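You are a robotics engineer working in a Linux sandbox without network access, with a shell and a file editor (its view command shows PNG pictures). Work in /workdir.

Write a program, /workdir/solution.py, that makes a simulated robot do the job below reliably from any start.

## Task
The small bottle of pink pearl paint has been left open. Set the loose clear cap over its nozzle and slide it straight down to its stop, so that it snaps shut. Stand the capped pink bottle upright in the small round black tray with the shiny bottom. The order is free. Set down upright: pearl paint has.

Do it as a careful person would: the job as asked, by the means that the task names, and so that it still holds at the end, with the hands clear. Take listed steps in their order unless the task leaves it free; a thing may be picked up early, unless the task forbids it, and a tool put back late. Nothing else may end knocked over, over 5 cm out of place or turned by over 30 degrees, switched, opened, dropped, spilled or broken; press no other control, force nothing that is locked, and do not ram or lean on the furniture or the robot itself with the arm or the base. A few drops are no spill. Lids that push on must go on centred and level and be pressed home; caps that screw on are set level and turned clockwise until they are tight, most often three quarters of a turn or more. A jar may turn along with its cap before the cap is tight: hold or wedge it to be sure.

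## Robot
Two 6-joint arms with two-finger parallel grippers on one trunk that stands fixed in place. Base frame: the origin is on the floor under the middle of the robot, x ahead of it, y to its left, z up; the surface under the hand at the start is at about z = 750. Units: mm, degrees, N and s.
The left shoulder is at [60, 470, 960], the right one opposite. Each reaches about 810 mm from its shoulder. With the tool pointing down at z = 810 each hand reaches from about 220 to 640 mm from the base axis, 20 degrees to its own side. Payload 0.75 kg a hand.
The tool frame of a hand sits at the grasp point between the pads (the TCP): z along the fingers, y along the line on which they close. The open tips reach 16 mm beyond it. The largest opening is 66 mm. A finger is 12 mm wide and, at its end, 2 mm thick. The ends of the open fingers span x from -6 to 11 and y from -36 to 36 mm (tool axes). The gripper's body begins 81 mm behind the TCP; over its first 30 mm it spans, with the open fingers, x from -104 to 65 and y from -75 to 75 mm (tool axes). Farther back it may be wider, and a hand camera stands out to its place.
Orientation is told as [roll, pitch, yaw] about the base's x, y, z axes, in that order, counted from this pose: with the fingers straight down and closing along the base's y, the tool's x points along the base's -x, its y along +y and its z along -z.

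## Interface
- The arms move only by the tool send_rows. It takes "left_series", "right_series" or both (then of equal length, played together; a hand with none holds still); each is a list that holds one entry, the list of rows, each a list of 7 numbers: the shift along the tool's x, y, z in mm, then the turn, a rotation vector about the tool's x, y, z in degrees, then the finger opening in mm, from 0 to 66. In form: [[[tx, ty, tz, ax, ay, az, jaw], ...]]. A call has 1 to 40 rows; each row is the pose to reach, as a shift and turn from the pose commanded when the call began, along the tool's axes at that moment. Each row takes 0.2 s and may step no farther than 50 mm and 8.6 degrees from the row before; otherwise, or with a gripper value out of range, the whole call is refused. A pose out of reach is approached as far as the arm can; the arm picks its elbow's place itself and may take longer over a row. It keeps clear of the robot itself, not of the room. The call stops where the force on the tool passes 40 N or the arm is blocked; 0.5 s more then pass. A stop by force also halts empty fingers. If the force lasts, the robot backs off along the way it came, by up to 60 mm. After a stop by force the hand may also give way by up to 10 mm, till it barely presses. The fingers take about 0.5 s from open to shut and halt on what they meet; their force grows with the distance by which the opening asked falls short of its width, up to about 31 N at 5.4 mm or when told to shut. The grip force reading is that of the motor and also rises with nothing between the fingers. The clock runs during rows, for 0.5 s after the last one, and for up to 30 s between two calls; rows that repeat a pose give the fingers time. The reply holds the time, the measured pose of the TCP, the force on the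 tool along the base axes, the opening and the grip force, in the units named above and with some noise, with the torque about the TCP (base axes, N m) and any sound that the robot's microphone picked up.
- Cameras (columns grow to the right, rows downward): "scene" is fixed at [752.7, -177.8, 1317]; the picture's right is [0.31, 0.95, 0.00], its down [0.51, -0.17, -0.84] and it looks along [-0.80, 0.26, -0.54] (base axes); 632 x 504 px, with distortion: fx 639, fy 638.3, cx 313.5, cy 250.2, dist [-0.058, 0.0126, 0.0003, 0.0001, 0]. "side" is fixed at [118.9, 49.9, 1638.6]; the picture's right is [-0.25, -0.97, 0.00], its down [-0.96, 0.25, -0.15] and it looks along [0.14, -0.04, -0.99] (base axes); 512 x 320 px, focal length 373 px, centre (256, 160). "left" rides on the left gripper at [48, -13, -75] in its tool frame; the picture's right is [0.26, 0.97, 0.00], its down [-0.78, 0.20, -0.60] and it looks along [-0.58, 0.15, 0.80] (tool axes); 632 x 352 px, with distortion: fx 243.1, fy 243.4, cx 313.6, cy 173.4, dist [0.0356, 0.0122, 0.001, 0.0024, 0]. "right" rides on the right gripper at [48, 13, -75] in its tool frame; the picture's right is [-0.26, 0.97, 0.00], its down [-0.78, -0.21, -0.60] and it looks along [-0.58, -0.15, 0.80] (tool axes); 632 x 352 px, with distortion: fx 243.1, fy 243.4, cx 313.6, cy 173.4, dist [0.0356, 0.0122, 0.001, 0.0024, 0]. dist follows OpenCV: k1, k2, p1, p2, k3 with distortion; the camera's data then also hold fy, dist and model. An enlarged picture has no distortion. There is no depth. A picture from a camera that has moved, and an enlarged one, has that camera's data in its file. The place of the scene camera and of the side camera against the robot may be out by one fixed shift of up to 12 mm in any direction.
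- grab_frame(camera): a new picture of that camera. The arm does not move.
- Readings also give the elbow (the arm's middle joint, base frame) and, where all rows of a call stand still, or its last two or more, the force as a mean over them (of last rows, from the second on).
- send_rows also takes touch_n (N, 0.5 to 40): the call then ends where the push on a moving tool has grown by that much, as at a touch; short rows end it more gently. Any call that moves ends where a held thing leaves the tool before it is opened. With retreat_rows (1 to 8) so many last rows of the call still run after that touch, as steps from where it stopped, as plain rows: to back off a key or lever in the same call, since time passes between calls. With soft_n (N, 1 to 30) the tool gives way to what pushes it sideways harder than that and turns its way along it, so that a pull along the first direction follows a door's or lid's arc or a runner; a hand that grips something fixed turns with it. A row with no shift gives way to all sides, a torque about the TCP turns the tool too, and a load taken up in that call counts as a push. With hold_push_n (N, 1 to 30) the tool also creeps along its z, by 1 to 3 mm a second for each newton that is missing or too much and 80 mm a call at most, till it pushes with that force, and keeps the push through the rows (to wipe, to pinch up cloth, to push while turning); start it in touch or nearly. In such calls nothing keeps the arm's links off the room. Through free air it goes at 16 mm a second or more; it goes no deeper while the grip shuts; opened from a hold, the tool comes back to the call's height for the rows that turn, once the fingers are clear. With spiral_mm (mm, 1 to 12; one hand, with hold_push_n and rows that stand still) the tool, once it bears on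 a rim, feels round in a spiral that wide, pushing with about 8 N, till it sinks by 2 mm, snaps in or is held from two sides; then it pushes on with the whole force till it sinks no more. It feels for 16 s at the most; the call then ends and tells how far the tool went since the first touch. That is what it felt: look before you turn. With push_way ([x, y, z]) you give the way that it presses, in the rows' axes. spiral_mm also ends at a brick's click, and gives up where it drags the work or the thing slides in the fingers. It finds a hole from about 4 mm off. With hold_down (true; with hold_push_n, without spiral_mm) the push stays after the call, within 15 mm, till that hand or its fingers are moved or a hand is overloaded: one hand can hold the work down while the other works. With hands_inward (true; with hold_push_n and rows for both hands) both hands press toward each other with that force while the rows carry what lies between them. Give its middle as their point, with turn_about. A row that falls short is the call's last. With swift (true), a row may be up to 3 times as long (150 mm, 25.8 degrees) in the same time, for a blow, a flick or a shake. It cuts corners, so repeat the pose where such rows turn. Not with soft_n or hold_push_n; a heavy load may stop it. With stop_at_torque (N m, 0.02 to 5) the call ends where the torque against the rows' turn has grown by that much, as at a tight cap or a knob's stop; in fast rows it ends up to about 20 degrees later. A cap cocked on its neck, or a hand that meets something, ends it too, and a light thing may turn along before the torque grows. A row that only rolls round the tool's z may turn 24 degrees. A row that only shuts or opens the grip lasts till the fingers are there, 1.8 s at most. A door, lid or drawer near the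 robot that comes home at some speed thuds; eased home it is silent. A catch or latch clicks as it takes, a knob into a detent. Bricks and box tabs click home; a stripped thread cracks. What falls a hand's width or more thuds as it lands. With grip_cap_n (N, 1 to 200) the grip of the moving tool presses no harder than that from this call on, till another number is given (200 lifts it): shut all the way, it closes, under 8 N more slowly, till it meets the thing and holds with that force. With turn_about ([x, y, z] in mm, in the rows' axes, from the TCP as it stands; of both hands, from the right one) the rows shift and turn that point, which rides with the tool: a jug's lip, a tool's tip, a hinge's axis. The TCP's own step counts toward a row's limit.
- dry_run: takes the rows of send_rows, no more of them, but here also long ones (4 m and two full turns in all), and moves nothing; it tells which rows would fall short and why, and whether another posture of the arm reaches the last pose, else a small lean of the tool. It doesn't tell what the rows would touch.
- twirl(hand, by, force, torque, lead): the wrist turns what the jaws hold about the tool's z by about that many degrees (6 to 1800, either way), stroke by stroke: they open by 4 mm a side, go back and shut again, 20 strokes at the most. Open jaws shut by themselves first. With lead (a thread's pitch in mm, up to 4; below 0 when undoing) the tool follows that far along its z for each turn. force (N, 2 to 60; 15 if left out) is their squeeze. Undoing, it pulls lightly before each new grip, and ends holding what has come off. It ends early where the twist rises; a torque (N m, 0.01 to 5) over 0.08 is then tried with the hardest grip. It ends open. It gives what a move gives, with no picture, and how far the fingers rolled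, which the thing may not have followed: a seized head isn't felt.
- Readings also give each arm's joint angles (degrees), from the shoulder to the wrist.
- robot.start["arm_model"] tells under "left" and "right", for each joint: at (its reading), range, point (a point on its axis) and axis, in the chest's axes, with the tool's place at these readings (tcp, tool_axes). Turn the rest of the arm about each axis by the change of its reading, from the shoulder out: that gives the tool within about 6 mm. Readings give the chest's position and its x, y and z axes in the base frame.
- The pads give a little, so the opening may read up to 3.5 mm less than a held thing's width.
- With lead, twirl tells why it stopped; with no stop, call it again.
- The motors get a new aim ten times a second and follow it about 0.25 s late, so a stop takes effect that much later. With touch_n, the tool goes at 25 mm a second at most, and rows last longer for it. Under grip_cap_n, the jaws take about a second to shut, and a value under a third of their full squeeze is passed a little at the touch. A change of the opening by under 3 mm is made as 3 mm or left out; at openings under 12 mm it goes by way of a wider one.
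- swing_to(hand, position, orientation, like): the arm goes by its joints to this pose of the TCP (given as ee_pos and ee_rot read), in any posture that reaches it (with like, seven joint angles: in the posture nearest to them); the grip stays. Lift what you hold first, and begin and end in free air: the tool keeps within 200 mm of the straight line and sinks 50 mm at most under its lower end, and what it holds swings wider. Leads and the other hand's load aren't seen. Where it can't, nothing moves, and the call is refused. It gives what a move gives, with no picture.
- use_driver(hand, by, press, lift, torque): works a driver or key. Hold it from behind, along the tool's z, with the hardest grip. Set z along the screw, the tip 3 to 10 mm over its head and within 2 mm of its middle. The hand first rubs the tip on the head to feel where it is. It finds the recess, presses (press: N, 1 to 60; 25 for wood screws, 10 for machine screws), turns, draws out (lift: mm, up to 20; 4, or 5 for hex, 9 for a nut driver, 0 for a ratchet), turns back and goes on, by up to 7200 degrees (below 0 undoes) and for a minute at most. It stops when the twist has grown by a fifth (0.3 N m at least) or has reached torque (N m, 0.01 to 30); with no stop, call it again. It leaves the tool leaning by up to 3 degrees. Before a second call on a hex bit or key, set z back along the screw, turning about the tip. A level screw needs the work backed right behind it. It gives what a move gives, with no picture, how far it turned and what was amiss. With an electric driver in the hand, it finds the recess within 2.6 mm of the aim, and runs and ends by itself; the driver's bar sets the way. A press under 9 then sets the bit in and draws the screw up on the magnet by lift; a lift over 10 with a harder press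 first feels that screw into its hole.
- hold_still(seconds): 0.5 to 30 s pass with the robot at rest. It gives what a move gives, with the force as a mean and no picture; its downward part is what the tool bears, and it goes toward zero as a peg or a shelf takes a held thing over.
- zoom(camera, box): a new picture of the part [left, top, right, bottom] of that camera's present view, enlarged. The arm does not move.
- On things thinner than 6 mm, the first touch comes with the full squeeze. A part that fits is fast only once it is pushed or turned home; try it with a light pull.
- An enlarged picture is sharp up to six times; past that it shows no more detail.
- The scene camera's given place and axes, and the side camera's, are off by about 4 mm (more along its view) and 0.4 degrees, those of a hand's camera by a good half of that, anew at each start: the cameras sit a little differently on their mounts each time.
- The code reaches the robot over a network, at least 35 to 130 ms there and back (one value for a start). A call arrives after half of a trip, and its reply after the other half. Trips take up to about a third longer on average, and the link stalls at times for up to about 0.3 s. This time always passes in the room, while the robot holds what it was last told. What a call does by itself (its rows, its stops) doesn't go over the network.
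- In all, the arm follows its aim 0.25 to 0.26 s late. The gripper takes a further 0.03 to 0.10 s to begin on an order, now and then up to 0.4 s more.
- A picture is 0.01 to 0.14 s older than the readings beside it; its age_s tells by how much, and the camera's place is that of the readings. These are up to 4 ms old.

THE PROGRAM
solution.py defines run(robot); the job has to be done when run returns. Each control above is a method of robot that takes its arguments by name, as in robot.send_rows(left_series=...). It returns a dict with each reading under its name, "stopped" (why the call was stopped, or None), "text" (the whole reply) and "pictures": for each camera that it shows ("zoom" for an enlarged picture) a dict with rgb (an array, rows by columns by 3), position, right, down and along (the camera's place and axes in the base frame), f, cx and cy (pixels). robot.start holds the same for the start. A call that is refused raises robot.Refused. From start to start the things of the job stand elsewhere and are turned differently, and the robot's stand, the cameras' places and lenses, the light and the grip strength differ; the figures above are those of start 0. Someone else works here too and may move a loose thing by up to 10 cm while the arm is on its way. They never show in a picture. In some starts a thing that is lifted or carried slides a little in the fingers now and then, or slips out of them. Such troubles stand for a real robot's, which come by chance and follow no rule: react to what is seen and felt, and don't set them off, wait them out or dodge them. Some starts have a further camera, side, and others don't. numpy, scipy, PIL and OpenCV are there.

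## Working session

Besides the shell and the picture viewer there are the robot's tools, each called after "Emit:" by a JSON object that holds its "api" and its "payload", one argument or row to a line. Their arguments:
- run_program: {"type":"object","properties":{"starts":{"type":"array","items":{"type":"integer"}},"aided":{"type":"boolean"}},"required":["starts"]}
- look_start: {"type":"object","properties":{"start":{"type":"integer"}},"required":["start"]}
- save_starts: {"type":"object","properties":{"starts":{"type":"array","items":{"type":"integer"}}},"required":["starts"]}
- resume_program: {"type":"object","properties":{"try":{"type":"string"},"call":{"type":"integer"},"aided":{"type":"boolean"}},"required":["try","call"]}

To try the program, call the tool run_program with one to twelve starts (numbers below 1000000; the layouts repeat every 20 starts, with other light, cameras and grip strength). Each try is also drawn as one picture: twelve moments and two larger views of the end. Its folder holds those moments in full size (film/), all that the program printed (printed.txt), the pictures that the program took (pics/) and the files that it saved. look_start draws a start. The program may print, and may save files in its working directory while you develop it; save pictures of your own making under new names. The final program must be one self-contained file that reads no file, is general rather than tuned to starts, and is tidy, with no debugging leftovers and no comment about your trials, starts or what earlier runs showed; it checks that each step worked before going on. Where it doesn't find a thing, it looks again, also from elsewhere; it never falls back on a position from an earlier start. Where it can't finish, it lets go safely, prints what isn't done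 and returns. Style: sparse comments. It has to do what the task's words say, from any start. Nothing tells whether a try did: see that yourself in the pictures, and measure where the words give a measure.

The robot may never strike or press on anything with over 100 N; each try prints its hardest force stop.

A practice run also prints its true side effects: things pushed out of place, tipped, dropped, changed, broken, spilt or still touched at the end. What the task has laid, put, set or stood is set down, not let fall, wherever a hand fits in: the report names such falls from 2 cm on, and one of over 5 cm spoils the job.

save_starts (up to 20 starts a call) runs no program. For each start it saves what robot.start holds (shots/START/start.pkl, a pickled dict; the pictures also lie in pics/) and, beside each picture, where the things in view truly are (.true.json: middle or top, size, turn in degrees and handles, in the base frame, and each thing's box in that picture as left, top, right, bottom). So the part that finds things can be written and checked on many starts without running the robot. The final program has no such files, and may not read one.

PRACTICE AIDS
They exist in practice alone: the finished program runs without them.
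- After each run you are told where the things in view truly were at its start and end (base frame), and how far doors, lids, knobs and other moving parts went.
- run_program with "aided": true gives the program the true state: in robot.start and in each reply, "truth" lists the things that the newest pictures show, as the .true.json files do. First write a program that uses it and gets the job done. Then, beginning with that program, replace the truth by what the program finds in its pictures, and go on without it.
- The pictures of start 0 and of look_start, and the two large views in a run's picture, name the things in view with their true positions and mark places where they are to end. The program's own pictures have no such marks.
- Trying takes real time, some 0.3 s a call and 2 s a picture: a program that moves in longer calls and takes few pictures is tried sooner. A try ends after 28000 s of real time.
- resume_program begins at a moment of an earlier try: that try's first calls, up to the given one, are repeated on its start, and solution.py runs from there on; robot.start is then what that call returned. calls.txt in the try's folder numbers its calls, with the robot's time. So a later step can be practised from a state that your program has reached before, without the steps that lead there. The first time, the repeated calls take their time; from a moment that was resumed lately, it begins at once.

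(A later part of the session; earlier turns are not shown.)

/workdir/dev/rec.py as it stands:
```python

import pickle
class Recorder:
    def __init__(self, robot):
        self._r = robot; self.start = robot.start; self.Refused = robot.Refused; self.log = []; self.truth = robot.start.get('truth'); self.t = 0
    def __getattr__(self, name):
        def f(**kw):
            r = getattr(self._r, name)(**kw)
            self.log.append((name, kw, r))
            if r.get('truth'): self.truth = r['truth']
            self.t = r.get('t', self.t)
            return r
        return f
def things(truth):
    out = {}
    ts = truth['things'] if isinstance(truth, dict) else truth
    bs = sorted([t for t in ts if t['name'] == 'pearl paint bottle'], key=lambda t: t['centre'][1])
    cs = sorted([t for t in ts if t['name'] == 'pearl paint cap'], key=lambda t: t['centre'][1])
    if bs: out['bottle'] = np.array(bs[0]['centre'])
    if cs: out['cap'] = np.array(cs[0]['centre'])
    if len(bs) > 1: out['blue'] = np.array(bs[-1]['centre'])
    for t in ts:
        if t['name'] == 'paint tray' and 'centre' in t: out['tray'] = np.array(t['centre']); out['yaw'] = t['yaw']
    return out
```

Emit:
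{"api": "run_program", "payload": {
  "starts": [115,116,117,118,119,120,121,122,123,124,125,126],
  "aided": true
}}

```text
start 115: the program ran to its end; ended at 156 s after 126 calls; force stops 0; side effects: none; picture: runs/028_start115/film.png
truly, at the start (base frame, mm): pearl paint bottle middle [380.0, -35.0, 791.0], turned 88.0 degrees; paint tray top [324.0, 185.0, 752.0], turned -10.0 degrees; pearl paint cap middle [420.0, -70.0, 760.0], turned -90.0 degrees; chiffon rosette middle [516.0, -170.0, 755.0]; chiffon rosette middle [508.0, -231.0, 755.0]; paint tray middle [324.0, 185.0, 756.0], turned -10.0 degrees; pearl paint cap middle [460.0, 300.0, 826.0], turned -90.0 degrees; pearl paint bottle middle [460.0, 300.0, 791.0], turned -90.0 degrees; old card front middle [605.0, -315.0, 750.0], turned -94.0 degrees; coloured pencil middle [678.0, -221.0, 753.0], turned -168.0 degrees; glitter glue cap middle [725.0, -205.0, 826.0], turned -102.0 degrees; sealed kraft envelope middle [659.0, -11.0, 750.0], turned -92.0 degrees; glitter glue bottle middle [725.0, -205.0, 791.0], turned -102.0 degrees; sunflower card middle [658.0, 1.0, 751.0], turned -92.0 degrees; chiffon ribbon middle [512.0, -498.0, 750.0], its own corners [[484.0, -386.0, 750.0], [484.0, -608.0, 751.0], [534.0, -611.0, 750.0], [534.0, -388.0, 750.0]], 100% lying open; paper pad middle [564.0, 346.0, 752.0], turned -110.0 degrees
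truly, at the end (base frame, mm): pearl paint bottle middle [324.0, 183.0, 793.0], turned 98.0 degrees; paint tray top [324.0, 185.0, 752.0], turned -10.0 degrees; pearl paint cap middle [460.0, 300.0, 826.0], turned -90.0 degrees; pearl paint cap middle [324.0, 183.0, 827.0], turned -148.0 degrees; pearl paint bottle middle [460.0, 300.0, 791.0], turned -90.0 degrees; paint tray middle [324.0, 185.0, 756.0], turned -10.0 degrees; chiffon ribbon middle [512.0, -498.0, 750.0], its own corners [[484.0, -386.0, 750.0], [484.0, -608.0, 751.0], [534.0, -611.0, 750.0], [534.0, -388.0, 750.0]], 100% lying open; chiffon rosette middle [508.0, -231.0, 755.0]; paper pad middle [564.0, 346.0, 752.0], turned -110.0 degrees; chiffon rosette middle [516.0, -170.0, 755.0]; card kit pack middle [612.0, 371.0, 756.0], turned -110.0 degrees; punch lever middle [618.0, 525.0, 806.0], turned to -0.0 degrees (shut 0.0, open 20.0); old card front middle [605.0, -315.0, 750.0], turned -94.0 degrees; punch ram middle [615.0, 525.0, 786.0], slid to -0.0 (shut 0.0, open 16.0); circle punch middle [585.0, 505.0, 775.0], turned -90.0 degrees; crumpled paper scrap middle [569.0, -600.0, 761.0]
truly, parts that move: punch lever turns from 0 (shut) to 20 (open) degrees: -0 at the start, -0 to -0 on the way, -0 at the end; punch ram slides from 0 (shut) to 16 (open) mm: -0 at the start, -0 to -0 on the way, -0 at the end; front flap turns from 0 (shut) to 175 (open) degrees: -0 at the start, -0 to -0 on the way, -0 at the end
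The pink bottle stands capped in the tray.

start 116: the program ran to its end; ended at 151 s after 119 calls; force stops 0; side effects: none; picture: runs/028_start116/film.png
truly, at the start (base frame, mm): pearl paint bottle middle [327.0, -37.0, 791.0], turned -130.0 degrees; paint tray top [443.0, 97.0, 752.0], turned -137.0 degrees; pearl paint cap middle [460.0, 250.0, 826.0], turned -90.0 degrees; paint tray middle [443.0, 97.0, 756.0], turned -137.0 degrees; pearl paint bottle middle [460.0, 250.0, 791.0], turned -90.0 degrees; pearl paint cap middle [420.0, -120.0, 760.0], turned -90.0 degrees; paper pad middle [564.0, 296.0, 752.0], turned -109.0 degrees; chiffon rosette middle [517.0, -220.0, 755.0]; left trim rosette middle [661.0, 99.0, 760.0]; middle trim rosette middle [671.0, 63.0, 761.0]; chiffon rosette middle [508.0, -281.0, 755.0]; card kit pack middle [612.0, 321.0, 756.0], turned -109.0 degrees; right trim rosette middle [683.0, 26.0, 762.0]
truly, at the end (base frame, mm): pearl paint bottle middle [443.0, 96.0, 793.0], turned -110.0 degrees; paint tray top [443.0, 97.0, 752.0], turned -137.0 degrees; pearl paint cap middle [460.0, 250.0, 826.0], turned -90.0 degrees; pearl paint bottle middle [460.0, 250.0, 791.0], turned -90.0 degrees; chiffon rosette middle [508.0, -281.0, 755.0]; pearl paint cap middle [443.0, 96.0, 827.0], turned -54.0 degrees; chiffon rosette middle [517.0, -220.0, 755.0]; paper pad middle [564.0, 296.0, 752.0], turned -109.0 degrees; chiffon ribbon middle [512.0, -548.0, 750.0], its own corners [[484.0, -436.0, 750.0], [484.0, -658.0, 751.0], [534.0, -660.0, 750.0], [534.0, -438.0, 750.0]], 100% lying open; punch lever middle [618.0, 475.0, 806.0], turned to -0.0 degrees (shut 0.0, open 20.0); punch ram middle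 [615.0, 475.0, 786.0], slid to -0.0 (shut 0.0, open 16.0); old card front middle [605.0, -365.0, 750.0], turned -94.0 degrees; card kit pack middle [612.0, 321.0, 756.0], turned -109.0 degrees; circle punch middle [585.0, 455.0, 775.0], turned -90.0 degrees; paint tray middle [443.0, 97.0, 756.0], turned -137.0 degrees; card strip middle [555.0, 565.0, 750.0], turned -86.0 degrees
truly, parts that move: punch lever turns from 0 (shut) to 20 (open) degrees: -0 at the start, -0 to -0 on the way, -0 at the end; punch ram slides from 0 (shut) to 16 (open) mm: -0 at the start, -0 to -0 on the way, -0 at the end; front flap turns from 0 (shut) to 175 (open) degrees: -0 at the start, -0 to -0 on the way, -0 at the end
The pink bottle stands capped in the tray.

start 117: the program ran to its end; ended at 157 s after 121 calls; force stops 0; side effects: none; picture: runs/028_start117/film.png
truly, at the start (base frame, mm): pearl paint bottle middle [341.0, -43.0, 791.0], turned -167.0 degrees; paint tray top [314.0, 105.0, 752.0], turned 125.0 degrees; pearl paint cap middle [370.0, -120.0, 760.0], turned -90.0 degrees; chiffon rosette middle [466.0, -220.0, 755.0]; pearl paint cap middle [410.0, 250.0, 826.0], turned -90.0 degrees; chiffon rosette middle [458.0, -281.0, 755.0]; paint tray middle [314.0, 105.0, 756.0], turned 125.0 degrees; pearl paint bottle middle [410.0, 250.0, 791.0], turned -90.0 degrees; glitter glue cap middle [675.0, -255.0, 826.0], turned -102.0 degrees; old card front middle [555.0, -365.0, 750.0], turned -94.0 degrees; coloured pencil middle [628.0, -271.0, 753.0], turned -168.0 degrees; sealed kraft envelope middle [609.0, -61.0, 750.0], turned -92.0 degrees; sunflower card middle [608.0, -49.0, 751.0], turned -92.0 degrees; glitter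 glue bottle middle [675.0, -255.0, 791.0], turned -102.0 degrees; left trim rosette middle [611.0, 99.0, 760.0]; middle trim rosette middle [621.0, 63.0, 761.0]
truly, at the end (base frame, mm): pearl paint bottle middle [313.0, 104.0, 793.0], turned -145.0 degrees; paint tray top [314.0, 105.0, 752.0], turned 125.0 degrees; pearl paint cap middle [410.0, 250.0, 826.0], turned -90.0 degrees; pearl paint bottle middle [410.0, 250.0, 791.0], turned -90.0 degrees; chiffon rosette middle [458.0, -281.0, 755.0]; pearl paint cap middle [313.0, 104.0, 827.0], turned -102.0 degrees; chiffon rosette middle [466.0, -220.0, 755.0]; paper pad middle [514.0, 296.0, 752.0], turned -110.0 degrees; chiffon ribbon middle [462.0, -548.0, 750.0], its own corners [[434.0, -436.0, 750.0], [434.0, -658.0, 751.0], [484.0, -661.0, 750.0], [484.0, -438.0, 750.0]], 100% lying open; punch lever middle [568.0, 475.0, 806.0], turned to -0.0 degrees (shut 0.0, open 20.0); punch ram middle [565.0, 475.0, 786.0], slid to -0.0 (shut 0.0, open 16.0); old card front middle [555.0, -365.0, 750.0], turned -94.0 degrees; card kit pack middle [562.0, 321.0, 756.0], turned -110.0 degrees; circle punch middle [535.0, 455.0, 775.0], turned -90.0 degrees; card strip middle [505.0, 565.0, 750.0], turned -86.0 degrees; paint tray middle [314.0, 105.0, 756.0], turned 125.0 degrees
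truly, parts that move: punch lever turns from 0 (shut) to 20 (open) degrees: -0 at the start, -0 to -0 on the way, -0 at the end; punch ram slides from 0 (shut) to 16 (open) mm: -0 at the start, -0 to -0 on the way, -0 at the end; front flap turns from 0 (shut) to 175 (open) degrees: -0 at the start, -0 to -0 on the way, -0 at the end
The pink bottle stands capped in the tray.

start 118: the program ran to its end; ended at 120 s after 98 calls; force stops 0; side effects: none; picture: runs/028_start118/film.png
truly, at the start (base frame, mm): pearl paint bottle middle [375.0, -101.0, 791.0], turned 126.0 degrees; paint tray top [353.0, 93.0, 752.0], turned 69.0 degrees; pearl paint cap middle [410.0, 200.0, 826.0], turned -90.0 degrees; paint tray middle [353.0, 93.0, 756.0], turned 69.0 degrees; pearl paint bottle middle [410.0, 200.0, 791.0], turned -90.0 degrees; pearl paint cap middle [370.0, -170.0, 760.0], turned -90.0 degrees; chiffon rosette middle [466.0, -270.0, 755.0]; chiffon rosette middle [458.0, -331.0, 755.0]; left trim rosette middle [611.0, 49.0, 760.0]; paper pad middle [514.0, 246.0, 752.0], turned -110.0 degrees; middle trim rosette middle [621.0, 13.0, 761.0]; right trim rosette middle [633.0, -25.0, 762.0]; sunflower card middle [608.0, -99.0, 751.0], turned -92.0 degrees; sealed kraft envelope middle [609.0, -111.0, 750.0], turned -92.0 degrees; card kit pack middle [562.0, 271.0, 756.0], turned -110.0 degrees; front flap middle [672.0, 34.0, 760.0], turned to -0.0 degrees (shut 0.0, open 175.0)
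truly, at the end (base frame, mm): pearl paint bottle middle [353.0, 96.0, 793.0], turned 80.0 degrees; paint tray top [353.0, 93.0, 752.0], turned 69.0 degrees; pearl paint cap middle [410.0, 200.0, 826.0], turned -90.0 degrees; chiffon rosette middle [458.0, -331.0, 755.0]; pearl paint bottle middle [410.0, 200.0, 791.0], turned -90.0 degrees; chiffon rosette middle [466.0, -270.0, 755.0]; punch lever middle [568.0, 425.0, 806.0], turned to -0.0 degrees (shut 0.0, open 20.0); pearl paint cap middle [353.0, 96.0, 827.0], turned -164.0 degrees; punch ram middle [565.0, 425.0, 786.0], slid to -0.0 (shut 0.0, open 16.0); card strip middle [505.0, 515.0, 750.0], turned -86.0 degrees; paper pad middle [514.0, 246.0, 752.0], turned -110.0 degrees; circle punch middle [535.0, 405.0, 775.0], turned -90.0 degrees; old card front middle [555.0, -415.0, 750.0], turned -94.0 degrees; chiffon ribbon middle [462.0, -598.0, 750.0], its own corners [[434.0, -486.0, 750.0], [434.0, -708.0, 751.0], [484.0, -711.0, 750.0], [484.0, -488.0, 750.0]], 100% lying open; card kit pack middle [562.0, 271.0, 756.0], turned -110.0 degrees; paint tray middle [353.0, 93.0, 756.0], turned 69.0 degrees
truly, parts that move: front flap turns from 0 (shut) to 175 (open) degrees: -0 at the start, -0 to -0 on the way, -0 at the end; punch lever turns from 0 (shut) to 20 (open) degrees: -0 at the start, -0 to -0 on the way, -0 at the end; punch ram slides from 0 (shut) to 16 (open) mm: -0 at the start, -0 to -0 on the way, -0 at the end
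The pink bottle stands capped in the tray.

start 119: the program ran to its end; ended at 136 s after 110 calls; force stops 0; side effects: none; picture: runs/028_start119/film.png
truly, at the start (base frame, mm): pearl paint bottle middle [374.0, -112.0, 791.0], turned 122.0 degrees; paint tray top [336.0, 69.0, 752.0], turned 15.0 degrees; chiffon rosette middle [458.0, -331.0, 755.0]; chiffon rosette middle [466.0, -270.0, 755.0]; pearl paint cap middle [410.0, 200.0, 826.0], turned -90.0 degrees; paint tray middle [336.0, 69.0, 756.0], turned 15.0 degrees; old card front middle [555.0, -415.0, 750.0], turned -94.0 degrees; pearl paint cap middle [370.0, -170.0, 760.0], turned -90.0 degrees; glitter glue cap middle [675.0, -305.0, 826.0], turned -102.0 degrees; pearl paint bottle middle [410.0, 200.0, 791.0], turned -90.0 degrees; coloured pencil middle [628.0, -321.0, 753.0], turned -168.0 degrees; glitter glue bottle middle [675.0, -305.0, 791.0], turned -102.0 degrees; chiffon ribbon middle [462.0, -598.0, 750.0], its own corners [[434.0, -486.0, 750.0], [434.0, -708.0, 751.0], [484.0, -711.0, 750.0], [484.0, -488.0, 750.0]], 100% lying open; glitter glue cap middle [738.0, -325.0, 826.0], turned -102.0 degrees; card blank middle [620.0, -535.0, 750.0], turned -87.0 degrees; glitter glue cap middle [750.0, -385.0, 826.0], turned -102.0 degrees
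truly, at the end (base frame, mm): pearl paint bottle middle [336.0, 73.0, 793.0], turned 89.0 degrees; paint tray top [336.0, 69.0, 752.0], turned 15.0 degrees; pearl paint cap middle [410.0, 200.0, 826.0], turned -90.0 degrees; chiffon rosette middle [458.0, -331.0, 755.0]; pearl paint bottle middle [410.0, 200.0, 791.0], turned -90.0 degrees; chiffon rosette middle [466.0, -270.0, 755.0]; punch lever middle [568.0, 425.0, 806.0], turned to -0.0 degrees (shut 0.0, open 20.0); card strip middle [505.0, 515.0, 750.0], turned -86.0 degrees; paper pad middle [514.0, 246.0, 752.0], turned -110.0 degrees; pearl paint cap middle [336.0, 73.0, 827.0], turned -166.0 degrees; circle punch middle [535.0, 405.0, 775.0], turned -90.0 degrees; old card front middle [555.0, -415.0, 750.0], turned -94.0 degrees; chiffon ribbon middle [462.0, -598.0, 750.0], its own corners [[434.0, -486.0, 750.0], [434.0, -708.0, 751.0], [484.0, -711.0, 750.0], [484.0, -488.0, 750.0]], 100% lying open; card kit pack middle [562.0, 271.0, 756.0], turned -110.0 degrees; paint tray middle [336.0, 69.0, 756.0], turned 15.0 degrees; coloured pencil middle [628.0, -321.0, 753.0], turned -168.0 degrees
truly, parts that move: punch lever turns from 0 (shut) to 20 (open) degrees: -0 at the start, -0 to -0 on the way, -0 at the end; punch ram slides from 0 (shut) to 16 (open) mm: -0 at the start, -0 to -0 on the way, -0 at the end; front flap turns from 0 (shut) to 175 (open) degrees: -0 at the start, -0 to -0 on the way, -0 at the end
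The pink bottle stands capped in the tray.

start 120: the program ran to its end; ended at 160 s after 124 calls; force stops 0; side effects: none; picture: runs/028_start120/film.png
truly, at the start (base frame, mm): pearl paint bottle middle [239.0, -11.0, 791.0], turned -10.0 degrees; paint tray top [258.0, 97.0, 752.0], turned -97.0 degrees; pearl paint cap middle [320.0, -70.0, 760.0], turned -90.0 degrees; pearl paint cap middle [360.0, 300.0, 826.0], turned -90.0 degrees; paint tray middle [258.0, 97.0, 756.0], turned -97.0 degrees; chiffon rosette middle [416.0, -170.0, 755.0]; chiffon rosette middle [408.0, -231.0, 755.0]; pearl paint bottle middle [360.0, 300.0, 791.0], turned -90.0 degrees; left trim rosette middle [561.0, 149.0, 760.0]; middle trim rosette middle [571.0, 113.0, 761.0]; right trim rosette middle [583.0, 75.0, 762.0]; sealed kraft envelope middle [559.0, -11.0, 750.0], turned -92.0 degrees; sunflower card middle [558.0, 1.0, 751.0], turned -92.0 degrees; glitter glue cap middle [625.0, -205.0, 826.0], turned -102.0 degrees; paper pad middle [464.0, 346.0, 752.0], turned -110.0 degrees; old card front middle [505.0, -315.0, 750.0], turned -94.0 degrees
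truly, at the end (base frame, mm): pearl paint bottle middle [261.0, 92.0, 793.0], turned -5.0 degrees; paint tray top [258.0, 97.0, 752.0], turned -96.0 degrees; pearl paint cap middle [360.0, 300.0, 826.0], turned -90.0 degrees; pearl paint bottle middle [360.0, 300.0, 791.0], turned -90.0 degrees; paper pad middle [464.0, 346.0, 752.0], turned -110.0 degrees; chiffon ribbon middle [412.0, -498.0, 750.0], its own corners [[384.0, -386.0, 750.0], [384.0, -608.0, 751.0], [434.0, -611.0, 750.0], [434.0, -388.0, 750.0]], 100% lying open; chiffon rosette middle [408.0, -231.0, 755.0]; card kit pack middle [512.0, 371.0, 756.0], turned -110.0 degrees; old card front middle [505.0, -315.0, 750.0], turned -94.0 degrees; pearl paint cap middle [261.0, 92.0, 827.0], turned 18.0 degrees; chiffon rosette middle [416.0, -170.0, 755.0]; circle punch middle [485.0, 505.0, 775.0], turned -90.0 degrees; crumpled paper scrap middle [469.0, -600.0, 761.0]; cream rosette middle [586.0, 373.0, 767.0]; card blank middle [570.0, -435.0, 750.0], turned -87.0 degrees; card strip middle [455.0, 615.0, 750.0], turned -86.0 degrees
The pink bottle stands capped in the tray.

start 121: the program ran to its end; ended at 142 s after 115 calls; force stops 0; side effects: none; picture: runs/028_start121/film.png
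truly, at the start (base frame, mm): pearl paint bottle middle [315.0, 58.0, 791.0], turned -3.0 degrees; paint tray top [411.0, 186.0, 752.0], turned -91.0 degrees; pearl paint cap middle [420.0, -70.0, 760.0], turned -90.0 degrees; pearl paint cap middle [460.0, 300.0, 826.0], turned -90.0 degrees; paint tray middle [411.0, 186.0, 756.0], turned -91.0 degrees; pearl paint bottle middle [460.0, 300.0, 791.0], turned -90.0 degrees; chiffon rosette middle [516.0, -170.0, 755.0]; chiffon rosette middle [508.0, -231.0, 755.0]
truly, at the end (base frame, mm): pearl paint bottle middle [412.0, 185.0, 793.0], turned 18.0 degrees; paint tray top [411.0, 186.0, 752.0], turned -91.0 degrees; pearl paint cap middle [460.0, 300.0, 826.0], turned -90.0 degrees; pearl paint bottle middle [460.0, 300.0, 791.0], turned -90.0 degrees; pearl paint cap middle [412.0, 185.0, 827.0], turned -52.0 degrees; paint tray middle [411.0, 186.0, 756.0], turned -91.0 degrees; chiffon ribbon middle [512.0, -498.0, 750.0], its own corners [[484.0, -386.0, 750.0], [484.0, -608.0, 751.0], [534.0, -611.0, 750.0], [534.0, -388.0, 750.0]], 100% lying open; chiffon rosette middle [508.0, -231.0, 755.0]; paper pad middle [564.0, 346.0, 752.0], turned -110.0 degrees; chiffon rosette middle [516.0, -170.0, 755.0]; card kit pack middle [612.0, 371.0, 756.0], turned -110.0 degrees; punch lever middle [618.0, 525.0, 806.0], turned to -0.0 degrees (shut 0.0, open 20.0); old card front middle [605.0, -315.0, 750.0], turned -94.0 degrees; circle punch middle [585.0, 505.0, 775.0], turned -90.0 degrees; crumpled paper scrap middle [569.0, -600.0, 761.0]; card strip middle [555.0, 615.0, 750.0], turned -86.0 degrees
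truly, parts that move: punch lever turns from 0 (shut) to 20 (open) degrees: -0 at the start, -0 to -0 on the way, -0 at the end; front flap turns from 0 (shut) to 175 (open) degrees: -0 at the start, -0 to -0 on the way, -0 at the end
The pink bottle stands capped in the tray.

start 122: the program ran to its end; ended at 144 s after 118 calls; force stops 0; side effects: none; picture: runs/028_start122/film.png
truly, at the start (base frame, mm): pearl paint bottle middle [305.0, -38.0, 791.0], turned -54.0 degrees; paint tray top [286.0, 198.0, 752.0], turned 91.0 degrees; pearl paint cap middle [360.0, 250.0, 826.0], turned -90.0 degrees; pearl paint cap middle [320.0, -120.0, 760.0], turned -90.0 degrees; pearl paint bottle middle [360.0, 250.0, 791.0], turned -90.0 degrees; paint tray middle [286.0, 198.0, 756.0], turned 91.0 degrees; chiffon rosette middle [416.0, -220.0, 755.0]; paper pad middle [464.0, 296.0, 752.0], turned -110.0 degrees; left trim rosette middle [561.0, 99.0, 760.0]; chiffon rosette middle [408.0, -281.0, 755.0]; middle trim rosette middle [571.0, 63.0, 761.0]; card kit pack middle [512.0, 321.0, 756.0], turned -110.0 degrees; right trim rosette middle [583.0, 25.0, 762.0]; chipboard tag middle [610.0, 226.0, 756.0], turned -90.0 degrees; sealed kraft envelope middle [559.0, -61.0, 750.0], turned -92.0 degrees; sunflower card middle [558.0, -49.0, 751.0], turned -92.0 degrees
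truly, at the end (base frame, mm): pearl paint bottle middle [288.0, 198.0, 793.0], turned 33.0 degrees; paint tray top [286.0, 198.0, 752.0], turned 91.0 degrees; pearl paint cap middle [360.0, 250.0, 826.0], turned -90.0 degrees; pearl paint cap middle [288.0, 198.0, 827.0], turned -38.0 degrees; pearl paint bottle middle [360.0, 250.0, 791.0], turned -90.0 degrees; chiffon rosette middle [408.0, -281.0, 755.0]; punch lever middle [518.0, 475.0, 806.0], turned to -0.0 degrees (shut 0.0, open 20.0); paper pad middle [464.0, 296.0, 752.0], turned -110.0 degrees; paint tray middle [286.0, 198.0, 756.0], turned 91.0 degrees; chiffon rosette middle [416.0, -220.0, 755.0]; punch ram middle [515.0, 475.0, 786.0], slid to -0.0 (shut 0.0, open 16.0); chiffon ribbon middle [412.0, -548.0, 750.0], its own corners [[384.0, -436.0, 750.0], [384.0, -658.0, 751.0], [434.0, -661.0, 750.0], [434.0, -438.0, 750.0]], 100% lying open; old card front middle [505.0, -365.0, 750.0], turned -94.0 degrees; card kit pack middle [512.0, 321.0, 756.0], turned -110.0 degrees; circle punch middle [485.0, 455.0, 775.0], turned -90.0 degrees; card strip middle [455.0, 565.0, 750.0], turned -86.0 degrees
truly, parts that move: front flap turns from 0 (shut) to 175 (open) degrees: -0 at the start, -0 to -0 on the way, -0 at the end; punch lever turns from 0 (shut) to 20 (open) degrees: -0 at the start, -0 to -0 on the way, -0 at the end; punch ram slides from 0 (shut) to 16 (open) mm: -0 at the start, -0 to -0 on the way, -0 at the end
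The pink bottle stands capped in the tray.

start 123: the program ran to its end; ended at 148 s after 112 calls; force stops 0; side effects: none; picture: runs/028_start123/film.png
truly, at the start (base frame, mm): pearl paint bottle middle [385.0, -145.0, 791.0], turned -87.0 degrees; paint tray top [415.0, -29.0, 752.0], turned 179.0 degrees; paint tray middle [415.0, -29.0, 756.0], turned 179.0 degrees; pearl paint cap middle [420.0, -120.0, 760.0], turned -90.0 degrees; pearl paint bottle middle [460.0, 250.0, 791.0], turned -90.0 degrees; chiffon rosette middle [508.0, -281.0, 755.0]; chiffon rosette middle [517.0, -220.0, 755.0]; left trim rosette middle [661.0, 99.0, 760.0]; middle trim rosette middle [671.0, 63.0, 761.0]; paper pad middle [564.0, 296.0, 752.0], turned -109.0 degrees; sunflower card middle [658.0, -49.0, 751.0], turned -92.0 degrees; right trim rosette middle [683.0, 26.0, 762.0]; sealed kraft envelope middle [659.0, -61.0, 750.0], turned -92.0 degrees; old card front middle [605.0, -365.0, 750.0], turned -94.0 degrees; chiffon ribbon middle [512.0, -548.0, 750.0], its own corners [[484.0, -436.0, 750.0], [484.0, -658.0, 751.0], [534.0, -660.0, 750.0], [534.0, -438.0, 750.0]], 100% lying open
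truly, at the end (base frame, mm): pearl paint bottle middle [416.0, -28.0, 793.0], turned -69.0 degrees; paint tray top [415.0, -29.0, 752.0], turned 179.0 degrees; pearl paint bottle middle [460.0, 250.0, 791.0], turned -90.0 degrees; chiffon rosette middle [508.0, -281.0, 755.0]; chiffon rosette middle [517.0, -220.0, 755.0]; chiffon ribbon middle [512.0, -548.0, 750.0], its own corners [[484.0, -436.0, 750.0], [484.0, -658.0, 751.0], [534.0, -660.0, 750.0], [534.0, -438.0, 750.0]], 100% lying open; paper pad middle [564.0, 296.0, 752.0], turned -109.0 degrees; punch lever middle [618.0, 475.0, 806.0], turned to -0.0 degrees (shut 0.0, open 20.0); old card front middle [605.0, -365.0, 750.0], turned -94.0 degrees; circle punch middle [585.0, 455.0, 775.0], turned -90.0 degrees; card strip middle [555.0, 565.0, 750.0], turned -86.0 degrees; card kit pack middle [612.0, 321.0, 756.0], turned -109.0 degrees; pearl paint cap middle [416.0, -28.0, 827.0], turned 111.0 degrees; paint tray middle [415.0, -29.0, 756.0], turned 179.0 degrees
truly, parts that move: punch lever turns from 0 (shut) to 20 (open) degrees: -0 at the start, -0 to -0 on the way, -0 at the end; front flap turns from 0 (shut) to 175 (open) degrees: -0 at the start, -0 to -0 on the way, -0 at the end
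The pink bottle stands capped in the tray.

start 124: the program ran to its end; ended at 151 s after 110 calls; force stops 0; side effects: none; picture: runs/028_start124/film.png
truly, at the start (base frame, mm): pearl paint bottle middle [237.0, 45.0, 791.0], turned 125.0 degrees; paint tray top [263.0, 162.0, 752.0], turned 19.0 degrees; pearl paint cap middle [360.0, 250.0, 826.0], turned -90.0 degrees; pearl paint bottle middle [360.0, 250.0, 791.0], turned -90.0 degrees; pearl paint cap middle [320.0, -120.0, 760.0], turned -90.0 degrees; paint tray middle [263.0, 162.0, 756.0], turned 19.0 degrees; paper pad middle [464.0, 296.0, 752.0], turned -110.0 degrees; card kit pack middle [512.0, 321.0, 756.0], turned -110.0 degrees; chiffon rosette middle [416.0, -220.0, 755.0]; cream rosette middle [586.0, 323.0, 767.0]; blush rosette middle [622.0, 290.0, 786.0]; punch lever middle [518.0, 475.0, 806.0], turned to -0.0 degrees (shut 0.0, open 20.0); left trim rosette middle [561.0, 99.0, 760.0]; chiffon rosette middle [408.0, -281.0, 755.0]; powder jar lid middle [628.0, 280.0, 776.0], turned -90.0 degrees; chipboard tag middle [610.0, 226.0, 756.0], turned -90.0 degrees
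truly, at the end (base frame, mm): pearl paint bottle middle [263.0, 161.0, 793.0], turned 135.0 degrees; paint tray top [263.0, 162.0, 752.0], turned 19.0 degrees; pearl paint cap middle [360.0, 250.0, 826.0], turned -90.0 degrees; pearl paint bottle middle [360.0, 250.0, 791.0], turned -90.0 degrees; chiffon rosette middle [408.0, -281.0, 755.0]; pearl paint cap middle [263.0, 161.0, 827.0], turned -62.0 degrees; punch lever middle [518.0, 475.0, 806.0], turned to -0.0 degrees (shut 0.0, open 20.0); paper pad middle [464.0, 296.0, 752.0], turned -110.0 degrees; chiffon rosette middle [416.0, -220.0, 755.0]; chiffon ribbon middle [412.0, -548.0, 750.0], its own corners [[384.0, -436.0, 750.0], [384.0, -658.0, 751.0], [434.0, -661.0, 750.0], [434.0, -438.0, 750.0]], 100% lying open; old card front middle [505.0, -365.0, 750.0], turned -94.0 degrees; card kit pack middle [512.0, 321.0, 756.0], turned -110.0 degrees; circle punch middle [485.0, 455.0, 775.0], turned -90.0 degrees; paint tray middle [263.0, 162.0, 756.0], turned 19.0 degrees; card strip middle [455.0, 565.0, 750.0], turned -86.0 degrees; cream rosette middle [586.0, 323.0, 767.0]
truly, parts that move: punch lever turns from 0 (shut) to 20 (open) degrees: -0 at the start, -0 to -0 on the way, -0 at the end; punch ram slides from 0 (shut) to 16 (open) mm: -0 at the start, -0 to -0 on the way, -0 at the end
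The pink bottle stands capped in the tray.

start 125: the program ran to its end; ended at 165 s after 130 calls; force stops 0; side effects: none; picture: runs/028_start125/film.png
truly, at the start (base frame, mm): pearl paint bottle middle [322.0, -58.0, 791.0], turned -75.0 degrees; paint tray top [319.0, 186.0, 752.0], turned -58.0 degrees; pearl paint cap middle [410.0, 250.0, 826.0], turned -90.0 degrees; pearl paint cap middle [370.0, -120.0, 760.0], turned -90.0 degrees; chiffon rosette middle [466.0, -220.0, 755.0]; paint tray middle [319.0, 186.0, 756.0], turned -58.0 degrees; chiffon rosette middle [458.0, -281.0, 755.0]; pearl paint bottle middle [410.0, 250.0, 791.0], turned -90.0 degrees; glitter glue cap middle [675.0, -255.0, 826.0], turned -102.0 degrees; old card front middle [555.0, -365.0, 750.0], turned -94.0 degrees; paper pad middle [514.0, 296.0, 752.0], turned -110.0 degrees; coloured pencil middle [628.0, -271.0, 753.0], turned -168.0 degrees; left trim rosette middle [611.0, 99.0, 760.0]; sealed kraft envelope middle [609.0, -61.0, 750.0], turned -92.0 degrees; sunflower card middle [608.0, -49.0, 751.0], turned -92.0 degrees; glitter glue bottle middle [675.0, -255.0, 791.0], turned -102.0 degrees
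truly, at the end (base frame, mm): pearl paint bottle middle [322.0, 184.0, 793.0], turned -15.0 degrees; paint tray top [319.0, 186.0, 752.0], turned -58.0 degrees; pearl paint cap middle [410.0, 250.0, 826.0], turned -90.0 degrees; pearl paint cap middle [322.0, 184.0, 827.0], turned -81.0 degrees; pearl paint bottle middle [410.0, 250.0, 791.0], turned -90.0 degrees; chiffon rosette middle [458.0, -281.0, 755.0]; paint tray middle [319.0, 186.0, 756.0], turned -58.0 degrees; paper pad middle [514.0, 296.0, 752.0], turned -110.0 degrees; chiffon rosette middle [466.0, -220.0, 755.0]; punch lever middle [568.0, 475.0, 806.0], turned to -0.0 degrees (shut 0.0, open 20.0); chiffon ribbon middle [462.0, -548.0, 750.0], its own corners [[434.0, -436.0, 750.0], [434.0, -658.0, 751.0], [484.0, -661.0, 750.0], [484.0, -438.0, 750.0]], 100% lying open; old card front middle [555.0, -365.0, 750.0], turned -94.0 degrees; circle punch middle [535.0, 455.0, 775.0], turned -90.0 degrees; card kit pack middle [562.0, 321.0, 756.0], turned -110.0 degrees; card strip middle [505.0, 565.0, 750.0], turned -86.0 degrees; cream rosette middle [636.0, 323.0, 767.0]
truly, parts that move: punch lever turns from 0 (shut) to 20 (open) degrees: -0 at the start, -0 to -0 on the way, -0 at the end; front flap turns from 0 (shut) to 175 (open) degrees: -0 at the start, -0 to -0 on the way, -0 at the end
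The pink bottle stands capped in the tray.

start 126: the program ran to its end; ended at 145 s after 115 calls; force stops 0; side effects: none; picture: runs/028_start126/film.png
truly, at the start (base frame, mm): pearl paint bottle middle [379.0, -130.0, 791.0], turned 170.0 degrees; paint tray top [385.0, 12.0, 752.0], turned -94.0 degrees; pearl paint cap middle [410.0, 200.0, 826.0], turned -90.0 degrees; chiffon rosette middle [458.0, -331.0, 755.0]; paint tray middle [385.0, 12.0, 756.0], turned -94.0 degrees; chiffon rosette middle [466.0, -270.0, 755.0]; pearl paint bottle middle [410.0, 200.0, 791.0], turned -90.0 degrees; pearl paint cap middle [370.0, -170.0, 760.0], turned -90.0 degrees; old card front middle [555.0, -415.0, 750.0], turned -94.0 degrees; glitter glue cap middle [675.0, -305.0, 826.0], turned -102.0 degrees; coloured pencil middle [628.0, -321.0, 753.0], turned -168.0 degrees; glitter glue bottle middle [675.0, -305.0, 791.0], turned -102.0 degrees; paper pad middle [514.0, 246.0, 752.0], turned -110.0 degrees; chiffon ribbon middle [462.0, -598.0, 750.0], its own corners [[434.0, -486.0, 750.0], [434.0, -708.0, 751.0], [484.0, -711.0, 750.0], [484.0, -488.0, 750.0]], 100% lying open; glitter glue cap middle [738.0, -325.0, 826.0], turned -102.0 degrees; left trim rosette middle [611.0, 49.0, 760.0]
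truly, at the end (base frame, mm): pearl paint bottle middle [386.0, 15.0, 793.0], turned 178.0 degrees; paint tray top [385.0, 12.0, 752.0], turned -94.0 degrees; pearl paint cap middle [410.0, 200.0, 826.0], turned -90.0 degrees; chiffon rosette middle [458.0, -331.0, 755.0]; pearl paint bottle middle [410.0, 200.0, 791.0], turned -90.0 degrees; chiffon rosette middle [466.0, -270.0, 755.0]; punch lever middle [568.0, 425.0, 806.0], turned to -0.0 degrees (shut 0.0, open 20.0); card strip middle [505.0, 515.0, 750.0], turned -86.0 degrees; paper pad middle [514.0, 246.0, 752.0], turned -110.0 degrees; circle punch middle [535.0, 405.0, 775.0], turned -90.0 degrees; old card front middle [555.0, -415.0, 750.0], turned -94.0 degrees; chiffon ribbon middle [462.0, -598.0, 750.0], its own corners [[434.0, -486.0, 750.0], [434.0, -708.0, 751.0], [484.0, -711.0, 750.0], [484.0, -488.0, 750.0]], 100% lying open; card kit pack middle [562.0, 271.0, 756.0], turned -110.0 degrees; coloured pencil middle [628.0, -321.0, 753.0], turned -168.0 degrees; pearl paint cap middle [386.0, 15.0, 827.0], turned -109.0 degrees; glitter glue cap middle [675.0, -305.0, 826.0], turned -102.0 degrees
truly, parts that move: punch lever turns from 0 (shut) to 20 (open) degrees: -0 at the start, -0 to -0 on the way, -0 at the end; punch ram slides from 0 (shut) to 16 (open) mm: -0 at the start, -0 to -0 on the way, -0 at the end; front flap turns from 0 (shut) to 175 (open) degrees: -0 at the start, -0 to -0 on the way, -0 at the end
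The pink bottle stands capped in the tray.
```

```bash
cd /workdir && ls && cat build.sh hook.sh && wc -l src/*.py && ls runs | tail -5
```

```text
__pycache__
build.sh
dev
hook.sh
pics
runs
shots
solution.py
src
src_v1
src_v2
src_v3
src_v4
start0
tools_summary.py
#!/bin/sh
cd /workdir
if [ "$1" = final ]; then cat src/[a-f]_*.py > solution.py; else cat src/[a-f]_*.py dev/rec.py dev/harness.py $1 > solution.py; fi
python3 -m py_compile solution.py && wc -l solution.py
#!/bin/sh
cd /workdir
(echo "SCENARIO = '$*'.split()"; cat dev/hooks.py) > dev/_h.py
./build.sh dev/_h.py
   59 src/a_head.py
   54 src/b_shapes.py
  249 src/c_vision.py
  278 src/d_hand.py
  120 src/e_plan.py
  500 src/f_job.py
 1260 total
028_start122
028_start123
028_start124
028_start125
028_start126
```

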